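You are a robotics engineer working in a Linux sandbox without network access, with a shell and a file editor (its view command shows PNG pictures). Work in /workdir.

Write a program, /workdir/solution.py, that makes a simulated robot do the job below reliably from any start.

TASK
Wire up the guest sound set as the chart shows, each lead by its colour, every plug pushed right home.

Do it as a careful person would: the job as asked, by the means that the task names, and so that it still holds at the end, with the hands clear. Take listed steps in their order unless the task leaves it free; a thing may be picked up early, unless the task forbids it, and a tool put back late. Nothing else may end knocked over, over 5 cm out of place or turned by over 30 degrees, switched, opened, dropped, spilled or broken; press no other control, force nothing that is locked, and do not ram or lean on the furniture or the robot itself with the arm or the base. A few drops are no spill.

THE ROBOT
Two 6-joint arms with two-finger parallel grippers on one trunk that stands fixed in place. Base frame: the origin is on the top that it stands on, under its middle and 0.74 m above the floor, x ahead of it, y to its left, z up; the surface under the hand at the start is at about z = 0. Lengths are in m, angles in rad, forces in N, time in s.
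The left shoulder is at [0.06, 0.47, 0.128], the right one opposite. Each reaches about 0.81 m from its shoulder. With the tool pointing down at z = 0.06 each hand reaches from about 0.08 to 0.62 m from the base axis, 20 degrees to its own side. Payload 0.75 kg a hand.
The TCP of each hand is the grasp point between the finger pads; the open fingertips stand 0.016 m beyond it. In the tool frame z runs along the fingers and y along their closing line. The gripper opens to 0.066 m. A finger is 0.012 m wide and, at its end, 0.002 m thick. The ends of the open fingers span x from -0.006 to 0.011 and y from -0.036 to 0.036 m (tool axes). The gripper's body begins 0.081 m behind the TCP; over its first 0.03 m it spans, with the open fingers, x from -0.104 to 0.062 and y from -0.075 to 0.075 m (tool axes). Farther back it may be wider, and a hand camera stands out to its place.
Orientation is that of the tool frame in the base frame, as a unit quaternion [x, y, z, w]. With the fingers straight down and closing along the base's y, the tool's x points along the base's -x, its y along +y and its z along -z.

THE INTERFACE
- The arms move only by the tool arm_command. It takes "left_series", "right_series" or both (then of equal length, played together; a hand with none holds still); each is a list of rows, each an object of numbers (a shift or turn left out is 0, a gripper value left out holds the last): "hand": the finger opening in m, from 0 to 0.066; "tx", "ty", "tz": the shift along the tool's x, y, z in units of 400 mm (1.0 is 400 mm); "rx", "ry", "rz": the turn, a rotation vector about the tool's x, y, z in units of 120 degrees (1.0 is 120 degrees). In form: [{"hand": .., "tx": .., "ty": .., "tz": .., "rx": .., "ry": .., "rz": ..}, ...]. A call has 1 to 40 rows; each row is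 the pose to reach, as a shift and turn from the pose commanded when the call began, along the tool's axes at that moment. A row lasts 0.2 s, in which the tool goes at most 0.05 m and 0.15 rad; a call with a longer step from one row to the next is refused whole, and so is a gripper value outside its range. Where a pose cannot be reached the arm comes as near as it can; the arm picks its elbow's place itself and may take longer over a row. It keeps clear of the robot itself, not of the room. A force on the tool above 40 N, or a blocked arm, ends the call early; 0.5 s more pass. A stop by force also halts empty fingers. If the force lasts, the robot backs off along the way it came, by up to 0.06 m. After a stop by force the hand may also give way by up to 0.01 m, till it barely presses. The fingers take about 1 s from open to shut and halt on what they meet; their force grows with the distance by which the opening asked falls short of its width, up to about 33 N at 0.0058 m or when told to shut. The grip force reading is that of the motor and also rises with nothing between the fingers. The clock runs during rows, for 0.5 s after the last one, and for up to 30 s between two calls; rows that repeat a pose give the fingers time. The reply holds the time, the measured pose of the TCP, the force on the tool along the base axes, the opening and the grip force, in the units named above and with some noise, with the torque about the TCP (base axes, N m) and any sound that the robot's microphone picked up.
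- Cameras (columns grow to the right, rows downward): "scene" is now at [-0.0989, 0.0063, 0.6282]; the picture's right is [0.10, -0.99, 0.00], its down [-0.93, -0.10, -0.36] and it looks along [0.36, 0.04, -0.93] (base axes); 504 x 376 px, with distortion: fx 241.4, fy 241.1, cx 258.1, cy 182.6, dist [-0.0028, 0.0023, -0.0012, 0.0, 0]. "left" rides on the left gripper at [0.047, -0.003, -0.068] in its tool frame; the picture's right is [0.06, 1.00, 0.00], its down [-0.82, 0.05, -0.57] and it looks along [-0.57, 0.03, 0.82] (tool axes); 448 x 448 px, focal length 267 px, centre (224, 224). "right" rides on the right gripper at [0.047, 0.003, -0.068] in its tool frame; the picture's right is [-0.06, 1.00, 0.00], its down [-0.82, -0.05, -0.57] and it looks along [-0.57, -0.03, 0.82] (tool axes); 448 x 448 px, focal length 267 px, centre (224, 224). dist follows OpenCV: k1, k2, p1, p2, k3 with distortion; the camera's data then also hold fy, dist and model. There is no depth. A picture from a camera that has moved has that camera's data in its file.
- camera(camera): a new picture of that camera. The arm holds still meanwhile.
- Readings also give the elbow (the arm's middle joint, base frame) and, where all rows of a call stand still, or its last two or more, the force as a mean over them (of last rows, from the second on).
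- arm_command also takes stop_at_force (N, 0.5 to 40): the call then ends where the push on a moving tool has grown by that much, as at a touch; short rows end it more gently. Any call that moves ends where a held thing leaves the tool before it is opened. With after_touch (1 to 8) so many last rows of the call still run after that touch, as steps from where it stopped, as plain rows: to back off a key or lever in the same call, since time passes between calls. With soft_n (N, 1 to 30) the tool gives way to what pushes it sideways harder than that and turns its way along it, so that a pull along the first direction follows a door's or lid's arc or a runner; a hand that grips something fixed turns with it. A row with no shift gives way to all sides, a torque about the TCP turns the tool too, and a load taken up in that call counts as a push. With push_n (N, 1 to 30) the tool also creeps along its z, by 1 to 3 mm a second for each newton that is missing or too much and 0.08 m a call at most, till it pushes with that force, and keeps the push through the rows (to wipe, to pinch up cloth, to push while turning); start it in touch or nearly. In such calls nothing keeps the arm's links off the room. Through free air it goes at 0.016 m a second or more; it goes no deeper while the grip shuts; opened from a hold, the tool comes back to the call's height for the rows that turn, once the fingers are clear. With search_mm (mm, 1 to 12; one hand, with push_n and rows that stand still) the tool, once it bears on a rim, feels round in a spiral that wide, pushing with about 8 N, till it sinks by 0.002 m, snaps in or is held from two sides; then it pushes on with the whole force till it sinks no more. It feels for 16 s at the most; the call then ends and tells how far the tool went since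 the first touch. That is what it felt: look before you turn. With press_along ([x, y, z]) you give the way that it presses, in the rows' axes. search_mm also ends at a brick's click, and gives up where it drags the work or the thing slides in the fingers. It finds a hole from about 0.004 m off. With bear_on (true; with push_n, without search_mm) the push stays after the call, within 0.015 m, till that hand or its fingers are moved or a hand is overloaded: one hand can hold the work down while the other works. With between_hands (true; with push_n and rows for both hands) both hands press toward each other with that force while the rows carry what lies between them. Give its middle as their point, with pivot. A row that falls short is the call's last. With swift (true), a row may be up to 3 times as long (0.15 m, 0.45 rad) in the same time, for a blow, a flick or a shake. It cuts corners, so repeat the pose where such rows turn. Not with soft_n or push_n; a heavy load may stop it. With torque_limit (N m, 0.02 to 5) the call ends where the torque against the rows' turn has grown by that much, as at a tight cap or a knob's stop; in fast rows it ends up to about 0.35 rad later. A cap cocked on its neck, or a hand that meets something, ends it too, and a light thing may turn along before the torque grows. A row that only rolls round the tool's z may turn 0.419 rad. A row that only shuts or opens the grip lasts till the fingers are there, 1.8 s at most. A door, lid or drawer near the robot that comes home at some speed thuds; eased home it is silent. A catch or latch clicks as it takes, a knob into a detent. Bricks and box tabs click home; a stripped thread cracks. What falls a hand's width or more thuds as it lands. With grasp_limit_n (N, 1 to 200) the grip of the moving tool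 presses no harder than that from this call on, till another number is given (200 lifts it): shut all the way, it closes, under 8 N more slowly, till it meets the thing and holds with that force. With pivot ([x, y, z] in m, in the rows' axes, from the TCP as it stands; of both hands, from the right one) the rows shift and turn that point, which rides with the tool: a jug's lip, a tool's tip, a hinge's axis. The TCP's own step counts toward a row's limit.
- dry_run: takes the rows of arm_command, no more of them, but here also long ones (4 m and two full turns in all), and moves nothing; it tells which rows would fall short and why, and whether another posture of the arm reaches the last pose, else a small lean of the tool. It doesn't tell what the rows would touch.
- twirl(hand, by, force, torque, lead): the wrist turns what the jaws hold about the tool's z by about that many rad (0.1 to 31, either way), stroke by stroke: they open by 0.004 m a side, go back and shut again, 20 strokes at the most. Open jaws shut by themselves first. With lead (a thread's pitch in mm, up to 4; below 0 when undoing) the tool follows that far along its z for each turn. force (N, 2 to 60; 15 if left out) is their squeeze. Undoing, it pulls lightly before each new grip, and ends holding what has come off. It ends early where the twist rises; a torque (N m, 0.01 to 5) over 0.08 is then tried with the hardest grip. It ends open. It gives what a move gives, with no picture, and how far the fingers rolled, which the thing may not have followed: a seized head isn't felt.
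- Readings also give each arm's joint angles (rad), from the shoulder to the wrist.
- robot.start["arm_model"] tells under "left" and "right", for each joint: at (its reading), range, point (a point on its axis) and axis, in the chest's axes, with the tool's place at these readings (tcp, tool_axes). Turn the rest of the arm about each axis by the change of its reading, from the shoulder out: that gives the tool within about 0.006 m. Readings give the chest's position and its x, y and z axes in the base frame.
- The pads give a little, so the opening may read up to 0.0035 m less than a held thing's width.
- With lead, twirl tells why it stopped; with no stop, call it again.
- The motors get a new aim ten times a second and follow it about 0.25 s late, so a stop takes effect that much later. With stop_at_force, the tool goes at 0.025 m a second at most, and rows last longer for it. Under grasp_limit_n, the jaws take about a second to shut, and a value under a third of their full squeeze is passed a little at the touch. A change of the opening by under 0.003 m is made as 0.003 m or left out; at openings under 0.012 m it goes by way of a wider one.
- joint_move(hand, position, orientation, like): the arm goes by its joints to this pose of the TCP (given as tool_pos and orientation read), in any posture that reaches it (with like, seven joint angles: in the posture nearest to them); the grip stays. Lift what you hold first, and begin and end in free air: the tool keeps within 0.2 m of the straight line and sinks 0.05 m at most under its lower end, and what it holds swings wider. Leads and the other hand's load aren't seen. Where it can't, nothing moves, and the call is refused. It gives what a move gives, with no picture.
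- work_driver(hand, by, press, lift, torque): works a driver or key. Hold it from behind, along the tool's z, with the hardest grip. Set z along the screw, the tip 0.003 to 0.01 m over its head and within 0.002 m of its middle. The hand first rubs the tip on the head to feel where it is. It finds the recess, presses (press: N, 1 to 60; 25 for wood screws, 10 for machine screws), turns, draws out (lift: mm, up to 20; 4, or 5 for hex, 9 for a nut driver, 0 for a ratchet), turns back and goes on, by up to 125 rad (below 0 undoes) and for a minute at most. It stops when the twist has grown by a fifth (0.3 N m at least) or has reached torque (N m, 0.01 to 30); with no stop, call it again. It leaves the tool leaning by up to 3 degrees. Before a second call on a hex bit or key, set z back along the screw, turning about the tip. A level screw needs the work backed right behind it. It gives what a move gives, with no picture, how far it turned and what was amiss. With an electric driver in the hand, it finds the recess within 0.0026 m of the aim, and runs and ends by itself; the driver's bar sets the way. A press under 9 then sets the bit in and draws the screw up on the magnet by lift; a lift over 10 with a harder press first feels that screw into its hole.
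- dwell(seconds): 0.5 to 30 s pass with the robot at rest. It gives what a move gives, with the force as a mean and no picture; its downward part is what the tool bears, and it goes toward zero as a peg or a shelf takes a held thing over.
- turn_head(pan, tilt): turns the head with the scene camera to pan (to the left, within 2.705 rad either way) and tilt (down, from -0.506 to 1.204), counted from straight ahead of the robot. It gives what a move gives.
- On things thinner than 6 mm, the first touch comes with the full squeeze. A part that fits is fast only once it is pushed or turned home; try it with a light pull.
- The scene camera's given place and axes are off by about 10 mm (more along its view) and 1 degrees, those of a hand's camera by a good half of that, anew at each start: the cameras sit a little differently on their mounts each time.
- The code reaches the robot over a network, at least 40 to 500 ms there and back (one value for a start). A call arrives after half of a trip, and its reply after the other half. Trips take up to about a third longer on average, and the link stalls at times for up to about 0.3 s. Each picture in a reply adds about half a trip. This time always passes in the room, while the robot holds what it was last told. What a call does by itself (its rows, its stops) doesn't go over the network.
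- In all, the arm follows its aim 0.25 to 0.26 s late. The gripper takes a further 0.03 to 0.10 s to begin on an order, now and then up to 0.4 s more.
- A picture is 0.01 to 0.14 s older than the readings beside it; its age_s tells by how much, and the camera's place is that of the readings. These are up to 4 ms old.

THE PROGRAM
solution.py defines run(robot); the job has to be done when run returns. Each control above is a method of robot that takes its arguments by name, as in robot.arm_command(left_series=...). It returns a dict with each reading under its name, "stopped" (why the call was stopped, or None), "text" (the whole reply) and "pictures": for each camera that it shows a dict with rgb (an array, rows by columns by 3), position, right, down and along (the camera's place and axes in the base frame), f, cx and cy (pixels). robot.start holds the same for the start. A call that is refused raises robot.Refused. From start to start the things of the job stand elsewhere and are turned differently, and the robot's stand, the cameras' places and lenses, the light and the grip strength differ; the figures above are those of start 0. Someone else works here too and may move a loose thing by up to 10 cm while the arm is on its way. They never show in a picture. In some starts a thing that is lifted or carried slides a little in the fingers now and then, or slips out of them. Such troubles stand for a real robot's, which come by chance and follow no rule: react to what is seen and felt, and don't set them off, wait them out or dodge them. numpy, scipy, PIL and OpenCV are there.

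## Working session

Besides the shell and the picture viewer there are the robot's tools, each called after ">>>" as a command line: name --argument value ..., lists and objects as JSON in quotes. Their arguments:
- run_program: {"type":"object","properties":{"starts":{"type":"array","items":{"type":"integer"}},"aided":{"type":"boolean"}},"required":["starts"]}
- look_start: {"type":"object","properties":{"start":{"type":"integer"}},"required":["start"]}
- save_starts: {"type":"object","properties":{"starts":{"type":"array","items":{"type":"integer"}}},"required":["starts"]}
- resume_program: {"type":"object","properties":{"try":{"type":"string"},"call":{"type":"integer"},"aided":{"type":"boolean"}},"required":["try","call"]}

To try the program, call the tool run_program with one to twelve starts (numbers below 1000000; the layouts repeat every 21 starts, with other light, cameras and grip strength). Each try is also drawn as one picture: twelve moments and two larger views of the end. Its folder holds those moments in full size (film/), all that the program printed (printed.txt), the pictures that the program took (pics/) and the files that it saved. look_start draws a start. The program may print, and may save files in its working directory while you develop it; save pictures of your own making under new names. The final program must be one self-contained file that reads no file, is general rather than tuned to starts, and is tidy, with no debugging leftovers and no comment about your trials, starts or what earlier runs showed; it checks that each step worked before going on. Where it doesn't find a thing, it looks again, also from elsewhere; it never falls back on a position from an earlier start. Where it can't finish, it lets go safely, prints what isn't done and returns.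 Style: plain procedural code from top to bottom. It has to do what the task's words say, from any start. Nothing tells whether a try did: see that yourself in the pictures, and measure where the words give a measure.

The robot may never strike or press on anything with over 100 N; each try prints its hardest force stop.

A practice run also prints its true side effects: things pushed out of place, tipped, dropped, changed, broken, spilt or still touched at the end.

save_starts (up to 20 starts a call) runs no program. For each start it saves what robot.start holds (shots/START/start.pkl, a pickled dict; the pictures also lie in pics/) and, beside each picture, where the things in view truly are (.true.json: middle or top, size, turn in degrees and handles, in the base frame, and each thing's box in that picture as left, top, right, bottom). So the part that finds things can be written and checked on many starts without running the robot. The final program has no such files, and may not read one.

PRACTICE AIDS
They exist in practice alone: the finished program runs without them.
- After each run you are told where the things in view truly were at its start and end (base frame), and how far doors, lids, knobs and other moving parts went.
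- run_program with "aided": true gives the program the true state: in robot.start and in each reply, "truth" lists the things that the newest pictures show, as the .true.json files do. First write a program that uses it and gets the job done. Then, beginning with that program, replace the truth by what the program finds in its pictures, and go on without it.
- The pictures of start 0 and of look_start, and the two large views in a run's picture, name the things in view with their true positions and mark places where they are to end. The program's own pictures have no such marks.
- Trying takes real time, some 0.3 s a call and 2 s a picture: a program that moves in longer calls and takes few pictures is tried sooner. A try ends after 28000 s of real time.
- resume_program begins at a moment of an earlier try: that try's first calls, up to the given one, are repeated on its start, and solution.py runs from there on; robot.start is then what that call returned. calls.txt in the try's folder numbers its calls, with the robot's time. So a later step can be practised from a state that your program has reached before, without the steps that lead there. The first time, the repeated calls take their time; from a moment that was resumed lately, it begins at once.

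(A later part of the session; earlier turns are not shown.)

```bash
cd /workdir; cat src/20_edges.py src/30_fingers.py src/40_world.py
```

```text
# ---------------------------------------------------------------- pictures

def make_view(picture):
    """A picture with its camera's place: R holds the picture's right, down and viewing direction."""
    rgb = picture["rgb"].astype(np.float32)
    axes = np.column_stack([picture["right"], picture["down"], picture["along"]])
    return SimpleNamespace(rgb=rgb, smooth=cv2.GaussianBlur(rgb, (0, 0), 0.7), f=picture["f"],
                           centre=np.array([picture["cx"], picture["cy"]]) - 0.5,
                           p=np.array(picture["position"], float), R=Rotation.from_matrix(axes).as_matrix())


def pixels(view, points):
    """Where points, given in the camera's own frame, show in the picture."""
    return points[..., :2] / np.maximum(points[..., 2:], 1e-3) * view.f + view.centre


def sample(image, uv):
    uv = uv.astype(np.float32)
    return cv2.remap(image, uv[..., 0], uv[..., 1], cv2.INTER_LINEAR, borderMode=cv2.BORDER_REPLICATE)


def in_picture(view, uv, border=2):
    rows, columns = view.rgb.shape[:2]
    return np.all((uv > border) & (uv < np.array([columns, rows]) - 1 - border), axis=-1)


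def find_edges(image, uv, normals, reach, signed):
    """Offset (px) and strength of the best edge on each normal; signed edges fall along it."""
    steps = np.arange(-reach - 1.5, reach + 1.51, 0.5)
    along = normals[:, ::-1] * [1, -1]
    line = uv[:, None] + steps[:, None] * normals[:, None]
    profile = sum(sample(image, line + k * along[:, None]) for k in (-1.0, 0.0, 1.0)) / 3
    fall = (profile[:, :-2] - profile[:, 2:]).reshape(len(uv), len(steps) - 2, -1)
    slope = np.maximum(fall.sum(2), 0) if signed else np.linalg.norm(fall, axis=2)
    peak = (slope[:, 1:-1] >= slope[:, :-2]) & (slope[:, 1:-1] > slope[:, 2:])
    score = peak * slope[:, 1:-1] * np.exp(-0.5 * (steps[2:-2] / (0.8 * reach + 0.5)) ** 2)
    k, n = score.argmax(1), np.arange(len(uv))
    a, b, c = slope[n, k], slope[n, k + 1], slope[n, k + 2]
    return steps[k + 2] + 0.25 * (a - c) / np.minimum(a - 2 * b + c, -1e-6), np.where(score[n, k] > 0, b, 0.0)


def fit_outline(view, outline, groups, start, prior, reaches, hidden=None):
    """Moves a model's parameters till its outline lies on the picture's edges.

    outline(x) gives, for each group, points and outward normals in the camera's frame and which of them
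    count; a group is (image, signed, least edge strength, pixel noise). prior(x) gives further residuals.
    Returns the parameters, their covariance and each group's (points on an edge, points in view).
    """
    x = np.array(start, float)
    for reach in reaches:
        marks, support = [], []
        for (points, normals, valid), (image, signed, least, noise) in zip(outline(x), groups):
            uv = pixels(view, points)
            normal = unit(pixels(view, points + 1e-4 * normals) - uv + 1e-12)
            valid = valid & in_picture(view, uv) & (points[:, 2] > 0.02)
            if hidden is not None:
                valid &= sample(hidden, uv[None])[0] < 0.01
            offset, strength = find_edges(image, uv, normal, reach, signed)
            weight = valid * np.clip(strength / least - 0.5, 0, 1)
            marks.append((uv + offset[:, None] * normal, normal, weight, np.full(len(uv), noise)))
            support.append((int(np.sum((weight > 0.3) & (np.abs(offset) < 0.5 + noise))), int(valid.sum())))
        goal, normal, weight, noise = (np.concatenate(part) for part in zip(*marks))

        def residuals(y):
            uv = pixels(view, np.concatenate([part[0] for part in outline(y)]))
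            return np.r_[((uv - goal) * normal).sum(1) / noise, prior(y)]

        miss = residuals(x)
        jacobian = np.column_stack([(residuals(x + 1e-6 * e) - miss) / 1e-6 for e in np.eye(len(x))])
        step = np.zeros(len(x))
        for _ in range(5):
            rest = (miss + jacobian @ step)[:len(goal)] * noise
            w = np.r_[weight / (1 + (rest / (0.3 * reach + 0.2)) ** 2) ** 2, np.ones(len(miss) - len(goal))]
            information = jacobian.T @ (jacobian * w[:, None])
            step = -np.linalg.solve(information, jacobian.T @ (w * miss))
        x += step
    return x, np.linalg.inv(information), support


def edge_grain(image, hidden):
    """The edges' directions as doubled angles, so that clutter cancels out."""
    gx, gy = np.atleast_3d(cv2.Sobel(image, -1, 1, 0) / 8, cv2.Sobel(image, -1, 0, 1) / 8)
    grain = np.dstack([(gx * gx - gy * gy).sum(2), 2 * (gx * gy).sum(2)])
    return grain * ((1 - hidden) / ((gx * gx + gy * gy).sum(2) + 0.06))[..., None]


def search_outline(view, grain, outline, mean, cov, count, keep=4):
    """The likeliest few parameter sets, by drawing ever closer round those that lie best on edges."""
    root, rng = np.linalg.cholesky(cov), np.random.default_rng(1)
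    points, normals, valid = joined(outline(mean))
    valid = np.flatnonzero(valid & in_picture(view, pixels(view, points), -40))
    valid = valid[::1 + len(valid) // 130]
    if len(valid) < 10:
        return [mean]
    uv = pixels(view, points[valid])
    normal = unit(pixels(view, (points + 1e-4 * normals)[valid]) - uv + 1e-12)
    want = np.column_stack([normal[:, 0] ** 2 - normal[:, 1] ** 2, 2 * normal[:, 0] * normal[:, 1]])
    slope = np.array([(joined(outline(mean + 1e-3 * column))[0] - points)[valid] / 1e-3 for column in root.T])
    spread = np.sqrt(((pixels(view, points[valid] + 0.01 * slope) - uv) ** 2).sum((0, 2)).mean()) / 0.01
    draws = 1.3 * rng.standard_normal((count, len(mean)))
    for blur in (4.0, 3.0, 2.3, 1.8, 1.4, 1.0):
        field = cv2.copyMakeBorder(cv2.GaussianBlur(grain, (0, 0), blur) * blur, 1, 1, 1, 1, cv2.BORDER_CONSTANT)
        moved = points[valid].astype(np.float32) + np.tensordot(draws.astype(np.float32), slope.astype(np.float32), 1)
        score = (sample(field, pixels(view, moved) + 1) * want).sum((1, 2)) - 0.25 * (draws ** 2).sum(1)
        best = draws[np.argsort(-score)[:200]]
        shake = rng.standard_normal((6000, len(mean))) * rng.uniform(0.3, 3, (6000, 1)) * min(0.3, blur / spread)
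        draws = np.vstack([best, np.repeat(best, 30, axis=0) + shake])
    found = [best[0]]
    for draw in best:
        if len(found) < keep and all(np.abs(np.tensordot(draw - other, slope, 1)).max() > 0.004 for other in found):
            found.append(draw)
    return [mean + root @ draw for draw in found]


def straight_edge(a, b, outward, count):
    """Points from a to b (camera frame) with the normals that show them as an outline."""
    points = a + (b - a) * ((np.arange(count) + 0.5) / count)[:, None]
    normal = unit(np.cross(a, b))
    return points, np.tile(normal * np.sign(normal @ outward), (count, 1)), np.ones(count, bool)


def joined(parts):
    return tuple(np.concatenate(part) for part in zip(*parts))


def circle(centre, u, v, radius, count):
    """A circle in the plane of u and v; its normals lie square to it as the camera sees it."""
    angle = np.arange(count)[:, None] * 2 * np.pi / count
    radial = np.cos(angle) * u + np.sin(angle) * v
    points = centre + radius * radial
    normals = unit(np.cross(points, np.cos(angle) * v - np.sin(angle) * u))
    return points, normals * np.sign((normals * radial).sum(1))[:, None], np.ones(count, bool)


def grazing(a, b, radius):
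    """Where the sight grazes a rounded edge, from an eye a and b beyond its two faces; and whether it does."""
    angle = np.arctan2(b, a) + np.sign(a - b) * np.arccos(np.minimum(1.0, radius / np.hypot(a, b)))
    return np.cos(angle), np.sin(angle), (np.cos(angle) > 0.02) & (np.sin(angle) > 0.02)


def rounded_box(R, t, low, high, radius, counts):
    """The silhouette of a box with rounded edges whose frame is R, t in the camera's frame."""
    low, high, eye, parts = np.add(low, radius), np.subtract(high, radius), -R.T @ t, []
    for axis, count in enumerate(counts):
        i, j = (axis + 1) % 3, (axis + 2) % 3
        si, sj = np.repeat([[-1, -1, 1, 1], [-1, 1, -1, 1]], count, axis=1)
        points, normals = np.empty((4 * count, 3)), np.zeros((4 * count, 3))
        points[:, axis] = low[axis] + (high[axis] - low[axis]) * np.tile(np.arange(count) + 0.5, 4) / count
        points[:, i], points[:, j] = np.where(si > 0, high[i], low[i]), np.where(sj > 0, high[j], low[j])
        cos, sin, seen = grazing(si * (eye[i] - points[:, i]), sj * (eye[j] - points[:, j]), radius)
        normals[:, i], normals[:, j] = si * cos, sj * sin
        parts.append(((points + radius * normals) @ R.T + t, normals @ R.T, seen))
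    return joined(parts)


def flanks(R, t, back, front, count):
    """The two sides of a cone round the frame's x; back and front are (x, radius)."""
    eye, slope = -R.T @ t, (front[1] - back[1]) / (front[0] - back[0])
    spread = np.arccos(np.clip((back[1] + slope * (eye[0] - back[0])) / np.hypot(eye[1], eye[2]), -1, 1))
    angle = np.arctan2(eye[2], eye[1]) + np.repeat([spread, -spread], count)
    x = back[0] + (front[0] - back[0]) * np.tile(np.arange(count) + 0.5, 2) / count
    radial = np.cos(angle)[:, None] * R[:, 1] + np.sin(angle)[:, None] * R[:, 2]
    points = t + x[:, None] * R[:, 0] + (back[1] + slope * (x - back[0]))[:, None] * radial
    return points, radial, np.ones(2 * count, bool)


def rim(R, t, x, way, radius, rounding, count):
    """The silhouette of the rounded end, at x and facing this way, of a cylinder round the frame's x."""
    angle = (np.arange(count)[:, None] + 0.5) * 2 * np.pi / count
    radial, outward = np.cos(angle) * R[:, 1] + np.sin(angle) * R[:, 2], way * R[:, 0]
    points = t + x * R[:, 0] - rounding * outward + (radius - rounding) * radial
    cos, sin, seen = grazing(-(points * radial).sum(1), -points @ outward, rounding)
    normals = cos[:, None] * radial + sin[:, None] * outward
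    return points + rounding * normals, normals, seen


def clear_of(part, a, b, radius):
    """The part without the points whose line of sight passes a rod from a to b."""
    rays, rod = unit(part[0]), a + np.linspace(0, 1, 12)[:, None] * (b - a)
    return part[0], part[1], part[2] & ((rod ** 2).sum(1) - (rays @ rod.T) ** 2 > radius ** 2).all(1)


# ---------------------------------------------------------------- the hand's camera and fingers

def finger_corners(mount, gap, side):
    """A finger's outline, from its far edge round the tip to its near ridge, in the camera's frame."""
    return ((FINGER + [0, gap / 2, 0]) * [1, side, 1] - mount[0]) @ mount[1]


def finger_outline(mount, gap):
    parts = []
    for side in (1, -1):
        far, toe, heel, near = finger_corners(mount, gap, side)
        outward = -(far + near)
        parts += [straight_edge(far, 0.97 * toe + 0.03 * far, outward, 14),
                  straight_edge(0.88 * toe + 0.12 * heel, 0.12 * toe + 0.88 * heel, outward, 6),
                  straight_edge(0.97 * heel + 0.03 * near, near, outward, 14)]
    return joined(parts)


def finger_mask(view, mount, gap, margin=3):
    mask = np.zeros(view.rgb.shape[:2], np.uint8)
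    for side in (1, -1):
        far, toe, heel, near = pixels(view, finger_corners(mount, gap, side))
        far, near = toe + 900 * unit(far - toe), heel + 900 * unit(near - heel)
        cv2.fillPoly(mask, [np.round([far, toe, heel, near, far + near - toe]).astype(np.int32)], 1)
    return cv2.dilate(mask, np.ones((2 * margin + 1,) * 2, np.uint8)).astype(np.float32)


def fit_mount(view, given, gap):
    """The camera's true place and axes in the tool frame, from the outline of the dark fingers; or None."""
    dark = -np.sqrt(view.smooth.mean(2))
    points, normals, _ = finger_outline(given, gap)
    normal = unit(pixels(view, points + 1e-4 * normals) - pixels(view, points))
    grid = np.stack(np.meshgrid(*[np.arange(-0.016, 0.0161, 0.0016)] * 3), -1).reshape(-1, 3)
    uv = pixels(view, points - (grid @ given[1])[:, None])
    contrast = np.clip(sample(dark, uv - 4 * normal) - sample(dark, uv + 4 * normal), -1, 3) * in_picture(view, uv)
    mount_of = lambda x: (given[0] + x[3:], given[1] @ turn(x[:3]))
    x, _, support = fit_outline(view, lambda x: [finger_outline(mount_of(x), gap)], [(dark, True, 0.4, 0.6)],
                                np.r_[0, 0, 0, grid[contrast.sum(1).argmax()]],
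                                lambda x: x / np.repeat([0.007, 0.005], 3), (7, 5, 3, 2, 2))
    return mount_of(x) if support[0][0] > 0.6 * support[0][1] > 20 else None


# ---------------------------------------------------------------- where the hands and the boxes are
# One filter holds each joint's offset from its reading and each box's x, y and heading.

def new_bot(robot):
    bot = SimpleNamespace(robot=robot, jobs=[], overview=None, trouble=None, scene_shift=np.zeros(3),
                          state=np.zeros(12 + 3 * len(BOXES)), cov=np.eye(12 + 3 * len(BOXES)))
    bot.arms = {name: new_arm(bot, name) for name in ("left", "right")}
    bot.boxes = {name: SimpleNamespace(name=name, seated_at=None, slots=12 + 3 * i + np.arange(3), **sizes)
                 for i, (name, sizes) in enumerate(BOXES.items())}
    note(bot, robot.start)
    for arm in bot.arms.values():
        arm.aim = arm.q
        place = forward(arm, np.array([arm.at[0], 0.2, 1.6, 0.0, 1.3, 1.1]))[2][:3]
        loose = np.diag(np.radians([2.0, 2.0, 2.0, 4.0, 2.5, 3.5]) ** -2)
        bot.cov[np.ix_(arm.slots, arm.slots)] = np.linalg.inv(loose + place.T @ place / 0.009 ** 2)
    return bot


def loosen(bot, slots, spread):
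    bot.cov[slots, slots] += np.square(spread)


def set_box(bot, box, place, spread):
    bot.state[box.slots] = place
    bot.cov[box.slots, :] = bot.cov[:, box.slots] = 0.0
    loosen(bot, box.slots, spread)


def box_pose(place):
    return np.array([place[0], place[1], 0.0]), turn(UP * place[2])


def socket_pose(bot, box, y):
    p, R = box_pose(bot.state[box.slots])
    return p + R @ [0.0, y, SOCKET_HEIGHT], R


def camera_pose(arm, q):
    p, R = forward(arm, q)[:2]
    return p + R @ arm.mount[0], R @ arm.mount[1]


def hand_view(bot, arm, picture):
    view = make_view(picture)
    view.q, view.wood, view.hidden = arm.q, arm.wood, finger_mask(view, arm.mount, arm.gap)
    view.p, view.R = camera_pose(arm, true_joints(bot, arm))
    travel = 0.0 if arm.seen_at is None else np.abs(arm.q - arm.seen_at).max()
    loosen(bot, arm.slots, 0.0007 + 0.004 * min(1.0, travel / 0.4))
    arm.seen_at = arm.q
    return view


def look(bot, arm):
    return hand_view(bot, arm, bot.robot.camera(camera=arm.name)["pictures"][arm.name])


def box_outline(box, R, t, plugged=()):
    """Silhouette, socket rings and socket holes of a box whose frame is R, t in the camera's frame."""
    rings, holes = [], []
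    for _, y, kind in box.sockets:
        centre, (wide, high) = t + R @ [0.0, y, SOCKET_HEIGHT], KINDS[kind].hole
        rings.append(circle(centre, R[:, 1], R[:, 2], box.ring, 28))
        if KINDS[kind].flat:
            for a, b, count in ((wide * R[:, 1], high * R[:, 2], 6), (0.7 * high * R[:, 2], wide * R[:, 1], 2)):
                holes += [straight_edge(centre + s * b - 0.85 * a, centre + s * b + 0.85 * a, s * b, count) for s in (1, -1)]
        else:
            holes.append(circle(centre, R[:, 1], R[:, 2], wide, 12))
    body = rounded_box(R, t, [0.0, -box.width / 2, 0.0], [BOX_DEPTH, box.width / 2, box.height], BOX_ROUNDING,
                       (12, int(box.width / 0.006), 10))
    parts = [body, joined(rings), joined(holes)]
    for job in plugged:
        centre = t + R @ [0.0, job.y, SOCKET_HEIGHT]
        parts = [clear_of(part, centre, centre - 0.04 * R[:, 0], job.kind.across[0] + 0.001) for part in parts]
    return parts


def see_box(bot, arm, view, box, draws=3000):
    """Fits a box to a hand's picture and, if it fits, takes that into the filter."""
    slots = np.r_[arm.slots, box.slots]
    mean, cov = bot.state[slots], bot.cov[np.ix_(slots, slots)]
    whiten = np.linalg.inv(np.linalg.cholesky(cov))

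    def outline(x):
        (eye, axes), (p, R) = camera_pose(arm, view.q + x[:6]), box_pose(x[6:])
        return box_outline(box, axes.T @ R, axes.T @ (p - eye), [job for job in bot.jobs if job.inside and job.box is box])

    light = view.smooth.mean(2)
    groups = [(view.smooth, False, 9, 1.0), (light, True, 5, 0.5), (-light, True, 8, 0.7)]
    fits = [fit_outline(view, outline, groups, start, lambda x: whiten @ (x - mean), (5, 4, 3, 2, 2), view.hidden)
            for start in search_outline(view, edge_grain(np.sqrt(view.smooth), view.hidden), outline, mean, cov, draws)]
    x, after, (body, rings, holes) = max(fits, key=lambda fit: sum(2 * hits - count for hits, count in fit[2]))
    view.report = (body, rings, holes, float(np.linalg.norm(whiten @ (x - mean))), outline(x))
    by_sockets = body[0] >= 0.6 * body[1] - 6 and rings[0] + holes[0] >= max(7, 0.55 * (rings[1] + holes[1]))
    if not by_sockets and body[0] < max(45, 0.82 * body[1]):
        return False
    gain = bot.cov[:, slots] @ whiten.T @ whiten
    bot.state = bot.state + gain @ (x - mean)
    bot.cov = bot.cov + gain @ (after - cov) @ gain.T
    view.p, view.R = camera_pose(arm, view.q + x[:6])
    return True
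```

```bash
cd /workdir; cat src/50_plugs.py src/55_scene.py src/57_chart.py src/60_room.py
```

```text
# ---------------------------------------------------------------- plugs and cords in pictures

def world_pixels(view, points):
    return pixels(view, (np.asarray(points) - view.p) @ view.R)


def chroma(rgb):
    logs = np.log(np.maximum(rgb, 0) + 6)
    return logs[..., [0, 2]] - logs[..., [1]]


def table_colour(view):
    """The usual colour of the table before the boxes, which shows this camera's colour cast."""
    x, y = np.meshgrid(np.arange(0.08, 0.4, 0.005), np.arange(-0.35, 0.5, 0.005))
    uv = world_pixels(view, np.dstack([x, y, 0 * x]))
    rgb = sample(view.smooth, uv)[in_picture(view, uv)]
    return np.median(chroma(rgb[rgb.sum(1) > 0.6 * np.percentile(rgb.sum(1), 90)]), axis=0)


def colour_share(view, colour, least=0.5):
    """How surely each pixel has a lead's colour, from 0 to 1."""
    hue, shift = np.array(COLOURS[colour].hue), chroma(view.smooth) - view.wood
    along, aside = shift @ hue / (hue @ hue), np.abs(shift @ [hue[1], -hue[0]]) / (hue @ hue)
    return (np.clip((along - least) / 0.2 + 0.5, 0, 1) * np.clip((0.5 * along - aside) / 0.1, 0, 1)).astype(np.float32)


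def cover(view, mask, points):
    """Marks the hull of these points, given in the camera's frame, in a mask."""
    if points[:, 2].max() > 0.02:
        hull = cv2.convexHull(np.clip(pixels(view, points), -3000, 3000).astype(np.int32))
        cv2.fillConvexPoly(mask, hull, 1.0)


def corners(pose, low, high):
    return np.stack(np.meshgrid(*zip(low, high)), -1).reshape(-1, 3) @ pose[1].T + pose[0]


def plug_corners(pose, kind, margin):
    half = np.add(kind.across, margin)
    return corners(pose, np.r_[-BARREL - RELIEF - margin, -half], np.r_[margin, half])


def off_table(bot, view):
    """Where a picture shows boxes, what stands behind them, or plugs that are in already."""
    mask = np.zeros(view.rgb.shape[:2], np.float32)
    for box in bot.boxes.values():
        pose = box_pose(bot.state[box.slots])
        hull = corners(pose, [0.006, -box.width / 2, 0.0], [BOX_DEPTH, box.width / 2, box.height + 0.01])
        cover(view, mask, (hull - view.p) @ view.R)
    for job in bot.jobs:
        if job.inside:
            cover(view, mask, (plug_corners(socket_pose(bot, job.box, job.y), job.kind, 0.005) - view.p) @ view.R)
    return mask


def table_grid(low, high, height, pitch):
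    x, y = np.meshgrid(np.arange(low[0], high[0], pitch), np.arange(low[1], high[1], pitch))
    return np.dstack([x, y, np.full_like(x, height)])


def find_plugs(bot, view, colour, kind, low, high, least=0.5):
    """Plugs of a colour lying on the table between low and high, best first, as (score, pose)."""
    pitch, wide = 0.0015, kind.across[0]
    grid = table_grid(np.subtract(low, 0.04), np.add(high, 0.04), kind.across[1], pitch)
    uv = world_pixels(view, grid)
    share = sample(colour_share(view, colour, least) * (1 - off_table(bot, view)), uv) * in_picture(view, uv)
    dx, dy = np.meshgrid(*[np.arange(-24, 25) * pitch] * 2)
    scores, headings = [], np.radians(np.arange(0, 360, 7.5))
    for heading in headings:
        along, aside = dx * np.cos(heading) + dy * np.sin(heading), np.abs(dy * np.cos(heading) - dx * np.sin(heading))
        zones = ((1.0, (np.abs(along) < 0.014) & (aside < wide - 0.0005)),
                 (0.3, (along < -0.017) & (along > -0.034) & (aside < 0.002)),
                 (-0.8, (np.abs(along + 0.007) < 0.025) & (np.abs(aside - wide - 0.005) < 0.0025)),
                 (-0.6, (along > 0.019) & (along < 0.03) & (aside < 0.004)))
        scores.append(cv2.filter2D(share, -1, sum(weight * zone / zone.sum() for weight, zone in zones)))
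    best, way, found = np.max(scores, axis=0), np.argmax(scores, axis=0), []
    while len(found) < 4:
        at = np.unravel_index(best.argmax(), best.shape)
        if best[at] < 0.55:
            break
        heading = wrap(headings[way[at]])
        found.append((float(best[at]), (grid[at] + BARREL / 2 * level(heading), turn(UP * heading))))
        away = (grid - grid[at]) @ turn(UP * heading)
        best[(np.abs(away[..., 0]) < 0.03) & (np.abs(away[..., 1]) < 1.7 * wide)] = 0.0
    return found


def plug_outline(kind, R, t):
    """The silhouette of a plug's coloured part, whose frame is R, t in the camera's frame."""
    (wide, high), at = kind.across, lambda x: t + x * R[:, 0]
    if kind.flat:
        barrel = rounded_box(R, t, [-BARREL, -wide, -high], [0.0, wide, high], 0.002, (14, 10, 4))
    else:
        barrel = joined([flanks(R, t, (0.0015 - BARREL, wide), (-0.0015, wide), 16),
                         rim(R, t, 0.0, 1, wide, 0.0013, 32), rim(R, t, -BARREL, -1, wide, 0.0013, 32)])
    relief = flanks(R, t, (-BARREL - RELIEF, 0.0027), (-BARREL, 0.004), 8)
    return joined([clear_of(barrel, at(-BARREL - 0.002), at(-BARREL - 0.02), 0.0044),
                   clear_of(relief, at(0.003 - BARREL), at(0.01 - BARREL), high + 0.0005)])


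def fit_plug(view, colour, kind, pose, spread, hidden):
    """Fits a plug near a pose in the camera's frame; spread is in turns about and shifts along its axes.

    Returns the pose and the share of its outline that lies on edges.
    """
    middle = np.array([BARREL / 2, 0.0, 0.0])

    def moved(x):
        R = pose[1] @ turn(x[:3])
        return pose[0] + pose[1] @ (x[3:] - middle) + R @ middle, R

    outline = lambda x: [plug_outline(kind, *moved(x)[::-1])]
    groups = [(view.smooth @ np.float32(COLOURS[colour].tint), True, 7, 0.5)]
    starts = search_outline(view, edge_grain(3 * colour_share(view, colour), hidden), outline, np.zeros(6),
                            np.diag(np.square(spread)), 4000, keep=2)
    fits = [fit_outline(view, outline, groups, start, lambda x: x / spread, (5, 4, 3, 2, 2), hidden) for start in starts]
    x, cov, [(hits, count)] = max(fits, key=lambda fit: 2 * fit[2][0][0] - fit[2][0][1])
    view.plug_report = (hits, count, x, np.sqrt(np.diag(cov)), outline(x))
    return moved(x), hits / max(count, 30)


def fit_lying(view, colour, kind, pose, slip):
    """Refines the pose of a plug that lies within slip of a guess; None if it is not there."""
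    near = view.R.T @ (pose[0] - view.p), view.R.T @ pose[1]
    (t, R), share = fit_plug(view, colour, kind, near, np.array([0.06, 0.06, 0.04 + 15 * slip, slip, slip, 0.003]), view.hidden)
    return (view.p + view.R @ t, view.R @ R) if share > 0.65 else None


# ---------------------------------------------------------------- the head's camera

def scene_view(bot):
    view = make_view(bot.robot.camera(camera="scene")["pictures"]["scene"])
    view.wood = table_colour(view)
    return view


def paint_share(view, paint):
    """How surely each pixel has a box's paint, judged against the table's colour and brightness."""
    shift, light = chroma(view.smooth) - view.wood, view.smooth.sum(2) + 1
    table = sample(light, world_pixels(view, table_grid((0.1, -0.3), (0.3, 0.35), 0.0, 0.005)))
    bright = np.log(light / np.median(table))
    ramp = lambda value, low, high: np.clip((value - low) / (high - low), 0, 1)
    share = {"green": ramp(shift @ [-0.9, -0.45], 0.12, 0.35), "orange": ramp(shift @ [0.5, -0.85], 0.15, 0.4),
             "black": ramp(bright, -0.45, -0.85) * ramp(shift @ [-0.9, -0.45], 0.35, 0.12),
             "grey": ramp(shift @ [-0.45, 0.89], 0.07, 0.17) * ramp(bright, -0.9, -0.6)}[paint]
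    share = cv2.morphologyEx(share.astype(np.float32), cv2.MORPH_OPEN, np.ones((2, 2), np.uint8))
    return cv2.morphologyEx(share, cv2.MORPH_CLOSE, np.ones((5, 5), np.uint8))


def find_box(view, box, right, left):
    """A box's x, y and heading in the head's picture, with y between right and left; or None."""
    share, w, h = paint_share(view, box.paint), box.width / 2, box.height
    across, steps = np.arange(0.005 - w, w, 0.01), np.linspace(0.1, 0.9, 4)
    inside = np.array([[s * BOX_DEPTH, y, h] for s in steps for y in across]
                      + [[0.0, y, s * h] for s in steps[:3] for y in across])
    outside = np.array([[-0.01, y, 0.0] for y in np.linspace(-w, w, 7)]
                       + [[s * BOX_DEPTH, side * (w + 0.01), 0.0] for s in steps for side in (1, -1)])
    grid, best = table_grid((0.2, right), (0.5, left), 0.0, 0.007).reshape(-1, 1, 3), (0.0, None)
    for heading in np.radians(np.arange(-24, 25, 8)):
        at = lambda points: sample(share, world_pixels(view, grid + points @ turn(UP * heading).T))
        score = at(inside).mean(1) - np.minimum(at(outside), at(outside + h * UP)).mean(1)
        best = max(best, (score.max(), np.r_[grid[score.argmax(), 0, :2], heading]), key=lambda pair: pair[0])
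    if best[0] < 0.35:
        return None

    def outline(x):
        p, R = box_pose(x)
        return box_outline(box, view.R.T @ R, view.R.T @ (p - view.p))[:1]

    spread = np.array([0.006, 0.01, 0.12])
    start = search_outline(view, edge_grain(np.sqrt(view.smooth), 0 * share), outline, best[1], np.diag(spread ** 2), 2000)[0]
    return fit_outline(view, outline, [(view.smooth, False, 6, 1.0)], start, lambda x: (x - best[1]) / spread, (2, 2, 1))[0]


def find_boxes(bot, view):
    """The boxes' places by name. The two pale boxes are told apart by the end of the row at which they stand."""
    places = {name: find_box(view, box, -0.45, 0.55) for name, box in bot.boxes.items() if box.paint != "grey"}
    if any(place is None for place in places.values()):
        return None
    ys = [place[1] for place in places.values()]
    places["jingle player"] = find_box(view, bot.boxes["jingle player"], max(ys) + 0.05, max(ys) + 0.27)
    places["field recorder"] = find_box(view, bot.boxes["field recorder"], min(ys) - 0.27, min(ys) - 0.05)
    return None if any(place is None for place in places.values()) else places


# ---------------------------------------------------------------- the chart

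def chart_lines(bot, view):
    """The colour, against the paper, of the line that hangs from each socket on the chart; or None.

    The chart draws the boxes as panels in the order of BOXES. The green and the orange one give its place and scale.
    """
    front = box_pose(bot.state[bot.boxes["audio interface"].slots])[0]
    y, z = np.meshgrid(np.arange(0.45, -0.45, -0.002), np.arange(0.3, 0.02, -0.002))
    uv = world_pixels(view, front + np.dstack([np.full_like(y, 0.2), y, z]))
    shares = [sample(paint_share(view, paint), uv) for paint in ("green", "orange")]
    green, orange = (2 * cv2.GaussianBlur(share, (0, 0), 7, sigmaY=12) - cv2.blur(share, (61, 81)) for share in shares)
    pairs = np.minimum(green, np.roll(cv2.dilate(orange, np.ones((9, 41))), -100, axis=1)) * (z > 0.11)
    row, column = np.unravel_index(pairs.argmax(), pairs.shape)
    if pairs[row, column] < 0.4:
        return None
    grid = np.dstack(np.indices(z.shape)[::-1]).astype(float)
    left, right = (np.average(grid, (0, 1), share * np.all(np.abs(grid - [column + step, row]) < [wide, 32], axis=2))
                   for share, step, wide in zip(shares, (0, 100), (20, 36)))
    across = (right - left) / 2
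    aside, down = np.meshgrid(np.linspace(-0.09, 0.09, 7), np.linspace(0.62, 0.85, 6))

    def strip(place):
        at = (left + right) / 2 + (place + aside)[..., None] * across + down[..., None] * across[::-1] * [-1, 1]
        return chroma(sample(view.smooth, sample(np.float32(uv), at))).mean(0)

    paper = np.median(np.vstack([strip(-1.33), strip(1.33)]), axis=0)
    return [max(strip(place) - paper, key=np.linalg.norm) for place in CHART_SOCKETS]


def read_chart(bot):
    """One job for each plug: left side first, there the inner lead first, and of a lead the outer end first."""
    sockets = [(box, *socket) for box in bot.boxes.values() for socket in box.sockets]
    places = [socket_pose(bot, box, y)[0][1] - bot.state[bot.boxes["audio interface"].slots][1] for box, _, y, _ in sockets]
    for pan, tilt in HEAD_POSES:
        bot.robot.turn_head(pan=pan, tilt=tilt)
        leads = {colour: [] for colour in COLOURS}
        for k, line in enumerate(chart_lines(bot, scene_view(bot)) or []):
            leads[min(COLOURS, key=lambda colour: abs(wrap(heading_of(line) - COLOURS[colour].ink)))].append(k)
        if all(len(ends) == 2 and sockets[ends[0]][3] == sockets[ends[1]][3] for ends in leads.values()):
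            break
    else:
        raise Trouble("the chart cannot be read")
    jobs = []
    for colour, ends in leads.items():
        side = places[ends[0]] + places[ends[1]]
        for k in ends:
            box, label, y, kind = sockets[k]
            jobs.append(SimpleNamespace(colour=colour, box=box, label=label, y=y, kind=KINDS[kind], inside=False, home=False,
                                        arm=bot.arms["left" if side > 0 else "right"], order=(side < 0, abs(side), -abs(places[k]))))
    return sorted(jobs, key=lambda job: job.order)


# ---------------------------------------------------------------- keeping clear

def block(low, high, pitch):
    steps = [np.linspace(a, b, int(np.ceil((b - a) / pitch)) + 1) for a, b in zip(low, high)]
    return np.stack(np.meshgrid(*steps), -1).reshape(-1, 3)


def hand_points(gap):
    """Points on the fingers, the gripper's body, its camera and the wrist, in the tool frame."""
    depth = np.arange(0.0, 0.098, 0.004)[:, None]
    x = 0.0007 - 0.365 * depth + np.linspace(0, 1, 4) * (0.0103 + 0.565 * depth)
    fingers = [np.dstack(np.broadcast_arrays(x, side * (gap / 2 + 0.002 + 0.42 * depth), 0.016 - depth)).reshape(-1, 3)
               for side in (1, -1)]
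    return np.vstack(fingers + [block((-0.104, -0.075, -0.111), (0.062, 0.075, -0.081), 0.03),
                                block((0.03, -0.025, -0.1), (0.075, 0.025, -0.05), 0.025),
                                block((-0.04, -0.04, -0.2), (0.04, 0.04, -0.12), 0.04)])


def plug_points(kind):
    return block((-BARREL, -kind.across[0], -kind.across[1]), (kind.pin, *kind.across), 0.02)


def arm_points(arm, gap):
    """Points on the hand and on the plug that it holds."""
    held = [] if arm.held is None else [plug_points(arm.job.kind) @ arm.held[1].T + arm.held[0]]
    return np.vstack([hand_points(gap)] + held)


def room(bot, points):
    """How far the nearest of these points stays from the boxes, the plugs in them, the pole and the arms' feet."""
    x, y, z = points.T
    least = min((np.hypot(x, y) - np.interp(z, [0.058, 0.062, 0.1, 0.11], [0.05, 0.04, 0.04, 0.026])).min(),
                (np.hypot(x - 0.06, np.abs(y) - 0.47) - np.interp(z, [0.02, 0.03], [0.105, 0.07])).min())
    blocks = [(box_pose(bot.state[box.slots]), (front, -box.width / 2, -1.0), (BOX_DEPTH, box.width / 2, top))
              for box in bot.boxes.values() for front, top in ((0.0, box.height), (0.04, 0.08))]
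    blocks += [(socket_pose(bot, job.box, job.y), (-0.05, -0.009, -1.0), (0.0, 0.009, 0.007)) for job in bot.jobs if job.inside]
    for (p, R), low, high in blocks:
        local = (points - p) @ R
        beyond = np.maximum(low - local, local - high)
        least = min(least, (np.linalg.norm(np.maximum(beyond, 0), axis=1) + np.minimum(beyond.max(1), 0)).min())
    return least


def elbow_in(arm, q, more=0.0):
    """The left upper arm must not swing far out to the side, where the wall is."""
    return arm.side < 0 or 0.3 * np.sin(-q[1]) * np.sin(q[0]) + 0.057 * abs(np.cos(q[0])) < ELBOW_ROOM + more


def posture(arm, pose):
    """Joint angles for a pose, or None."""
    away = heading_of(pose[0] - arm.point[0])
    roll = wrap(heading_of(pose[1][:, 1]) - np.pi / 2 - away)
    q = inverse(arm, *pose, np.array([-away * arm.side, 0.1, 1.8, 0.0, 1.2, roll * arm.side]))
    return q if q is not None and elbow_in(arm, q) else None


def room_at(bot, pose, points):
    return room(bot, pose[0] + points @ pose[1].T)


def fits(bot, arm, pose, points, margin):
    return room_at(bot, pose, points) >= margin and posture(arm, pose) is not None


def passable(bot, arm, q, poses, points, margin):
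    path = joint_path(arm, q, poses, 0.015)
    return path is not None and all(
        (elbow_in(arm, step, 0.005) or not elbow_in(arm, q)) and room_at(bot, forward(arm, step), points) >= margin for step in path)


def ways_out(bot, arm, q, points, height):
    """Joint angles in the open, at least this high, to which a straight way leads from q."""
    p, R = forward(arm, q)[:2]
    rise, found = max(0.0, height - p[2]), []
    margin = min(0.008, room_at(bot, (p, R), points) - 0.002)
    upright = tool_axes(heading_of(R[:, 1]) - np.pi / 2, -0.17)
    for pose in ((p + rise * UP, R), (p - rise * R[:, 2], R), (p + rise * UP - 0.02 * level(0.0), R),
                 (p + rise * UP, upright), (p + rise * UP + 0.025 * unit(p * [1, 1, 0]), R),
                 (p + rise * UP - 0.02 * level(0.0) - 0.03 * level(arm.side * np.pi / 2), upright)):
        if len(found) < 2 and room_at(bot, pose, points) >= 0.012 and passable(bot, arm, q, [pose], points, margin):
            found.append(joint_path(arm, q, [pose])[-1])
    return found


def find_route(bot, arm, goal, points, heights):
    """Poses that lead up, across and down to the goal with everything clear; or None."""
    start, end = true_joints(bot, arm), posture(arm, goal)
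    for height in heights:
        for up in ways_out(bot, arm, start, points, height):
            for down in ways_out(bot, arm, end, points, height):
                first, last = forward(arm, up)[:2], forward(arm, down)[:2]
                middle = np.clip((first[0] + last[0]) / 2, [0.18, -0.25, height], [0.25, 0.25, height])
                neutral = [[(p, tool_axes(heading_of(p - arm.point[0]), 0.0))]
                           for p in (middle, np.array([0.2, 0.15 * arm.side, height]))]
                for via in [[], [(middle, first[1])], [(middle, last[1])]] + neutral:
                    if passable(bot, arm, up, via + [last], points, 0.01):
                        return [first] + via + [last, goal]
    return None


def travel(bot, arm, goals, grip, margin=0.01):
    """Goes to the first of the goals that has room and a free way; returns it, or None. With no grip, it carries a plug."""
    points = arm_points(arm, arm.gap if grip is None else grip)
    for goal in goals:
        route = fits(bot, arm, goal, points, margin) and find_route(bot, arm, goal, points, TRAVEL_HEIGHTS[grip is None])
        if route:
            if not move(bot, arm, route, grip, wait=1):
                raise Trouble("the %s arm was stopped on its way" % arm.name)
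            return goal
    return None


def park(bot, arm):
    goal = np.array([0.3, 0.42 * arm.side, 0.26]), tool_axes(0.0, 0.0)
    if np.linalg.norm(tool_pose(bot, arm)[0] - goal[0]) > 0.03 and travel(bot, arm, [goal], 0.04) is None:
        raise Trouble("the %s hand has no free way" % arm.name)


def leanings(tilts, leans):
    """Pairs of tilt and lean in radians; the earlier in their lists, the sooner."""
    pairs = sorted((i + j, j, tilt, side * lean) for i, tilt in enumerate(tilts) for j, lean in enumerate(leans)
                   for side in ((1, -1) if lean else (1,)))
    return [np.radians(pair[2:]) for pair in pairs]
```

```bash
cd /workdir; cat src/70_boxes.py src/80_pick.py
```

```text
# ---------------------------------------------------------------- the boxes

def calibrate_hand(bot, arm):
    """Finds how the hand's camera sits on its mount, and its colour cast, over the bare table."""
    for x, y, heading in ((0.2, 0.22, -0.6), (0.22, 0.15, -1.2), (0.24, 0.28, -0.2)):
        travel(bot, arm, [(np.array([x, y * arm.side, 0.15]), tool_axes(heading * arm.side, -0.1))], 0.034)
        view = make_view(bot.robot.camera(camera=arm.name)["pictures"][arm.name])
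        given = arm.R.T @ (view.p - arm.p), arm.R.T @ view.R
        arm.mount, arm.wood = fit_mount(view, given, arm.gap), table_colour(view)
        if arm.mount is not None:
            return
    arm.mount = given


def spot_boxes(bot):
    """The boxes' places as the head sees them, with both arms out of its way."""
    for arm in bot.arms.values():
        park(bot, arm)
    for pan, tilt in HEAD_POSES:
        bot.robot.turn_head(pan=pan, tilt=tilt)
        places = find_boxes(bot, scene_view(bot))
        if places is not None:
            return places
    raise Trouble("the five boxes are not to be seen")


def survey(bot, arm, box, y=0.0):
    """Measures a box with the empty hand's camera; if it is not where it was, the head looks for it first."""
    for back, up, again in ((0.05, 0.07, False), (0.07, 0.12, False), (0.07, 0.1, True), (0.09, 0.09, False)):
        if again:
            set_box(bot, box, spot_boxes(bot)[box.name] + bot.scene_shift, [0.01, 0.01, 0.05])
        p, R = socket_pose(bot, box, y)
        poses = [(p + R @ [-back, -aside * arm.side, up + rise], tool_axes(heading_of(R[:, 0]) + 7 * aside * arm.side, tilt, lean))
                 for rise in (0.0, 0.03) for aside in (0.0, 0.03, 0.06) for tilt, lean in leanings((8, 0, -7), (0, 10))]
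        if travel(bot, arm, poses, 0.06) is not None:
            view = look(bot, arm)
            if see_box(bot, arm, view, box, 30000):
                return view
            loosen(bot, box.slots, [0.012, 0.012, 0.06])
    raise Trouble("the %s is not to be found" % box.name)


def seat(bot, arm, box):
    """Slides a box back against the rail with the fingertips, so that it stands firm when a plug is pushed in."""
    p, R = box_pose(bot.state[box.slots])
    ahead, gap = level(0.0), 0.045
    front = p - (0.012 + 0.03 * abs(R[1, 0])) * ahead
    poses = [(front + UP * (height + gap / 2 * abs(np.sin(lean))) - tool_axes(0.0, tilt, lean) @ PAD, tool_axes(0.0, tilt, lean))
             for height in (0.024, 0.046) for tilt, lean in leanings((26, 22), (0, 7, 14, 21))]
    if travel(bot, arm, poses, gap, 0.002) is not None:
        thrust(bot, arm, tool_pose(bot, arm), PAD, ahead, 0.008, 0.15, lambda distance: box.push)
        end, axes = tool_pose(bot, arm)
        set_box(bot, box, [(end + axes @ FINGER[1])[0], p[1], 0.0], [0.004, 0.01, 0.07])
        shift(bot, arm, 0.012 * UP - 0.018 * ahead)
        survey(bot, arm, box)
    box.seated_at = bot.state[box.slots]


def is_seated(bot, box):
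    return box.seated_at is not None and np.all(np.abs(bot.state[box.slots] - box.seated_at) < [0.018, 0.03, 0.1])


def prepare(bot):
    """Finds the boxes, reads the chart, has each arm learn its camera and its own errors, and seats the boxes."""
    places = spot_boxes(bot)
    for name, box in bot.boxes.items():
        set_box(bot, box, places[name], [0.007, 0.008, 0.045])
    for axis in (12, 13):
        bot.cov[axis::3, axis::3] += 0.013 ** 2
    bot.jobs, bot.scene_shift = read_chart(bot), np.zeros(3)
    for arm, names in zip(bot.arms.values(), (("mic preamp", "audio interface", "jingle player"),
                                              ("headphone amp", "field recorder"))):
        calibrate_hand(bot, arm)
        for name in names:
            survey(bot, arm, bot.boxes[name])
            bot.scene_shift += (bot.state[bot.boxes[name].slots] - places[name]) * [1, 1, 0] / len(places)
        for name in names:
            seat(bot, arm, bot.boxes[name])
        park(bot, arm)


# ---------------------------------------------------------------- taking a plug

def tool_for(pose, held):
    """The tool's pose that puts a held plug at this pose."""
    R = pose[1] @ held[1].T
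    return pose[0] - R @ held[0], R


def held_pose(bot, arm):
    p, R = tool_pose(bot, arm)
    return p + R @ arm.held[0], R @ arm.held[1]


def backed_off(pose, by):
    return pose[0] - by * pose[1][:, 2], pose[1]


def settle(bot, arm, pose, grip=None):
    for _ in range(3):
        if not move(bot, arm, [pose], grip, step=0.015):
            raise Trouble("the %s hand met something" % arm.name)
        if np.linalg.norm(tool_pose(bot, arm)[0] - pose[0]) < 0.0012 or arm.force[2] > 9:
            return


def seek(bot, arm, job, near):
    """Looks over the table, from one place after another, for a plug of the lead; takes the one nearest to a point."""
    front = box_pose(bot.state[bot.boxes["audio interface"].slots])[0]
    for k, (back, aside, heading) in enumerate(LOOKOUTS):
        poses = [(front + [-back + ahead, (aside - inward) * arm.side, 0.16], tool_axes(np.radians(heading * arm.side), -0.3))
                 for ahead in (0.0, 0.04) for inward in (0.0, 0.04)]
        if travel(bot, arm, poses, 0.066) is None:
            continue
        view = bot.overview = look(bot, arm)
        found = find_plugs(bot, view, job.colour, job.kind, (0.0, view.p[1] - 0.3), (front[0], view.p[1] + 0.3))
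        fitted = [fit_lying(view, job.colour, job.kind, pose, 0.003) for score, pose in found if score > (0.65 if k else 0.85)]
        if any(fitted):
            return min(filter(None, fitted), key=lambda pose: np.linalg.norm(pose[0] - BARREL / 2 * pose[1][:, 0] - near))
    raise Trouble("no loose %s plug is to be seen" % job.colour)


def cords_round(view, job, pose):
    """Places round a lying plug, in its frame, at which another cord or plug shows, on the table or raised."""
    own = np.zeros(view.rgb.shape[:2], np.float32)
    for part in (plug_corners(pose, job.kind, 0.001), corners(pose, [-0.08, -0.004, -0.004], [-BARREL, 0.004, 0.002])):
        cover(view, own, (part - view.p) @ view.R)
    share = np.max([colour_share(view, colour) * (1 - own * (colour == job.colour)) for colour in COLOURS], axis=0)
    grid = table_grid((-0.07, -0.025), (0.04, 0.025), -job.kind.across[1], 0.001)
    seen = [sample(share, world_pixels(view, pose[0] + (grid + height * UP) @ pose[1].T)) for height in (0.003, 0.009)]
    return grid[np.max(seen, axis=0) > 0.6]


def within(cords, back, front, aside):
    return cords[(cords[:, 0] > back) & (cords[:, 0] < front) & (np.abs(cords[:, 1]) < aside)]


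def grasp_pose(pose, kind, grasp):
    """The tool's pose with its fingers astride a lying plug and their lowest corner a little above the table."""
    R = tool_axes(heading_of(pose[1][:, 0]) + grasp.turn, grasp.tilt, grasp.lean)
    drop = 0.005 * abs(R[2, 0]) + (grasp.gap / 2 + 0.002) * abs(R[2, 1])
    depth = (kind.across[1] - grasp.floor - drop) / -R[2, 2]
    return pose[0] + grasp.station * pose[1][:, 0] + depth * R[:, 2] - R @ PAD, R


def plan_grasp(bot, arm, kind, pose, cords):
    """The plainest grasp that has room and pinches no cord. Only a firm one serves to plug in; the others, to move the plug."""
    grasps, crossed = [], len(within(cords, -0.045, kind.pin, 0.002)) > 8
    for station, spare in product((-0.019, -0.023, -0.015, -0.01, -0.005, -0.038, -0.046, -0.054), (0.014, 0.01, 0.006)):
        gap = spare + (2 * kind.across[0] if station > -BARREL else 0.006)
        fouled = len(within(cords, station - 0.009, station + 0.006, gap / 2 + 0.002))
        for (tilt, floor), lean, back in product(((15, 0.0007), (22, 0.0007), (8, 0.0007), (3, 0.0042), (-12, 0.0007)),
                                                 (0, 6, -6, 12, -12, 18, -18, 25, -25), (0, 1)):
            pinched = 0 if floor > 0.002 and not crossed else fouled
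            firm = -0.025 < station < -0.012 and tilt > 5 and not back and pinched < 10
            cost = (abs(station + 0.019) * 100 + (0.014 - spare) * (150 if lean == 0 else -50) + abs(lean) * 0.3
                    + abs(tilt - 15) * 0.15 + 4 * (not firm) + 8 * back + 1.5 * np.sqrt(pinched))
            if station > -BARREL or (tilt > 10 and not back):
                grasps.append((cost, SimpleNamespace(station=station, gap=gap, tilt=np.radians(tilt), lean=np.radians(lean),
                                                     floor=floor, turn=np.pi * back, firm=firm)))
    points = {gap: hand_points(gap) for gap in {grasp.gap for _, grasp in grasps}}
    for _, grasp in sorted(grasps, key=lambda pair: pair[0]):
        goal = grasp_pose(pose, kind, grasp)
        if all(fits(bot, arm, backed_off(goal, by), points[grasp.gap], 0.003) for by in (0.0, 0.04)):
            return grasp
    raise Trouble("the fingers have no room round the plug")


def see_held(bot, arm, view):
    """Measures how the plug lies in the fingers, and hides it from the search for the box."""
    kind, (eye, axes) = arm.job.kind, arm.mount
    near, hidden = (axes.T @ (arm.held[0] - eye), axes.T @ arm.held[1]), finger_mask(view, arm.mount, arm.gap, 1)
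    for spread in ([0.02, 0.06, 0.03, 0.002, 0.001, 0.002], [0.04, 0.2, 0.06, 0.007, 0.001, 0.004]):
        (t, R), share = fit_plug(view, arm.job.colour, kind, near, np.array(spread), hidden)
        if share > 0.85:
            break
    if share < 0.6 or arm.gap < EMPTY_GAP:
        raise Trouble("the %s plug is not in the fingers" % arm.job.colour)
    arm.held = eye + axes @ t, axes @ R
    cover(view, view.hidden, plug_corners((t, R), kind, 0.002))
    cover(view, view.hidden, corners((t, R), np.r_[0.0, np.negative(kind.hole)], np.r_[kind.pin + 0.0005, kind.hole]))


def holds_well(arm, slack=0.0):
    """Whether the pads lie squarely on the barrel's rear half, so that the plug can be pushed home."""
    station, _, height = arm.held[1].T @ (PAD - arm.held[0])
    tilt, ahead = np.arcsin(arm.held[1][2, 0]), arm.held[1][0, 0] < 0
    return (ahead and -0.028 - slack < station < -0.0115 + slack and height < -0.0018 + slack
            and 0.08 - 30 * slack < tilt < 0.5 + 30 * slack and arm.gap < 2 * arm.job.kind.across[0] + 0.001)


def close_on(bot, arm, job, pose, force=200):
    """Shuts the fingers on a plug that lies at this pose between them."""
    p, R = tool_pose(bot, arm)
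    along = unit(R.T @ pose[1][:, 0] * [1, 0, 1])
    side = np.array([0.0, -np.sign(along[0]), 0.0])
    arm.job, arm.held = job, (R.T @ (pose[0] - p) * [1, 0, 1], np.column_stack([along, side, np.cross(along, side)]))
    set_grip(bot, arm, 0.0, force)
    if arm.gap < EMPTY_GAP:
        raise Trouble("the fingers missed the %s plug" % job.colour)


def let_go(bot, arm):
    """Opens the fingers a little and draws them up off the plug."""
    set_grip(bot, arm, min(0.066, max(arm.gap, 0.012) + 0.009))
    arm.held = arm.job = None
    p, R = tool_pose(bot, arm)
    move(bot, arm, [backed_off((p, R), 0.022)], step=0.012)


def lift(bot, arm, pose, station, cords):
    """Lifts the plug off the table; from under a cord it is first drawn out lengthwise."""
    (p, R), kind = tool_pose(bot, arm), arm.job.kind
    ways, over = [[backed_off((p, R), 0.025)]], within(cords, -BARREL - RELIEF, kind.pin, 0.002)[:, 0]
    if len(over) > 8:
        length = over.min() - kind.pin - 0.015 if over.mean() > station else over.max() + BARREL + RELIEF + 0.01
        free = p + 0.002 * UP + length * level(heading_of(pose[1][:, 0])), R
        ways.insert(0, [(p + 0.002 * UP, R), free, backed_off(free, 0.025)])
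    way = next((way for way in ways if passable(bot, arm, true_joints(bot, arm), way, arm_points(arm, arm.gap), 0.0)), ways[-1])
    if not move(bot, arm, way, step=0.012):
        raise Trouble("the %s plug did not come up" % arm.job.colour)


def grab(bot, arm, job, pose):
    """Steers the fingers down round a lying plug, shuts them and lifts it; tells whether it is fit to be plugged in."""
    cords, grasp = np.zeros((0, 3)), None
    for height, slip in ((0.04, 0.004), (0.012, 0.002)):
        last, grasp = grasp, plan_grasp(bot, arm, job.kind, pose, cords)
        goal = grasp_pose(pose, job.kind, grasp)
        if last is None or last.turn != grasp.turn:
            if travel(bot, arm, [backed_off(goal, 0.04)], grasp.gap, 0.003) is None:
                raise Trouble("the %s hand has no free way to the %s plug" % (arm.name, job.colour))
        if last is not None:
            move(bot, arm, [backed_off(goal, by) for by in (0.03, height)], max(grasp.gap, 0.018))
        view = look(bot, arm)
        pose = fit_lying(view, job.colour, job.kind, pose, slip)
        if pose is None:
            raise Trouble("the %s plug is no longer where it was" % job.colour)
        if last is None:
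            cords = cords_round(view, job, pose)
    if grasp.gap < 0.018:
        set_grip(bot, arm, grasp.gap)
    settle(bot, arm, grasp_pose(pose, job.kind, grasp))
    close_on(bot, arm, job, pose, 200 if grasp.firm else 12)
    lift(bot, arm, pose, grasp.station, cords)
    if grasp.firm:
        see_held(bot, arm, look(bot, arm))
    return grasp.firm and holds_well(arm)


def clear_spots(bot, arm, kind, near):
    """Poses for a plug on the bare table, well off the boxes; the barest and nearest first."""
    view = bot.overview
    taken = np.maximum(np.max([colour_share(view, colour) for colour in COLOURS], axis=0), 0.05 * view.hidden)
    front = min(bot.state[box.slots][0] for box in bot.boxes.values())
    centres = table_grid((0.12, near[0][1] - 0.15), (front - 0.06, near[0][1] + 0.15), 0.003, 0.015).reshape(-1, 3)
    zone, spots = block((-0.045, -0.022, 0.0), (kind.pin, 0.022, 0.0), 0.003), []
    for heading in np.radians([0, -45, -90]) * arm.side:
        uv = world_pixels(view, centres[:, None] + zone @ turn(UP * heading).T)
        cost = (30 * np.where(in_picture(view, uv), sample(taken, uv), 0.05).mean(1) + 8 * np.linalg.norm(centres - near[0], axis=1)
                + 0.4 * abs(wrap(heading - heading_of(near[1][:, 0]))))
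        spots += [(price, centre, heading) for price, centre in zip(cost, centres)]
    return [(centre * [1, 1, 0] + kind.across[1] * UP, turn(UP * heading)) for _, centre, heading in sorted(spots, key=lambda spot: spot[0])[:150]]


def put_down(bot, arm):
    """Lays the held plug on a bare part of the table and lets go; returns its place there."""
    kind = arm.job.kind
    goals = (tool_for((p + 0.012 * UP, R), arm.held) for p, R in clear_spots(bot, arm, kind, held_pose(bot, arm)))
    travel(bot, arm, (goal for goal in goals if fits(bot, arm, goal, hand_points(0.035), 0.012)), None, 0.004)
    p, R = tool_pose(bot, arm)
    lowest = min(((plug_points(kind) @ arm.held[1].T + arm.held[0]) @ R.T)[:, 2].min(), (FINGER @ R.T)[:, 2].min())
    shift(bot, arm, UP * (0.001 - lowest - p[2]), step=0.01, stop_at_force=12.0)
    place = held_pose(bot, arm)[0]
    let_go(bot, arm)
    return place


def take(bot, arm, job):
    """Ends with a plug of the job's lead held well; one that cannot be taken so is first moved to a better place."""
    near = np.array([2.0, 0.0, 0.0])
    for _ in range(4):
        if grab(bot, arm, job, seek(bot, arm, job, near)):
            return
        near = put_down(bot, arm)
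    raise Trouble("the %s plug cannot be taken squarely" % job.colour)
```

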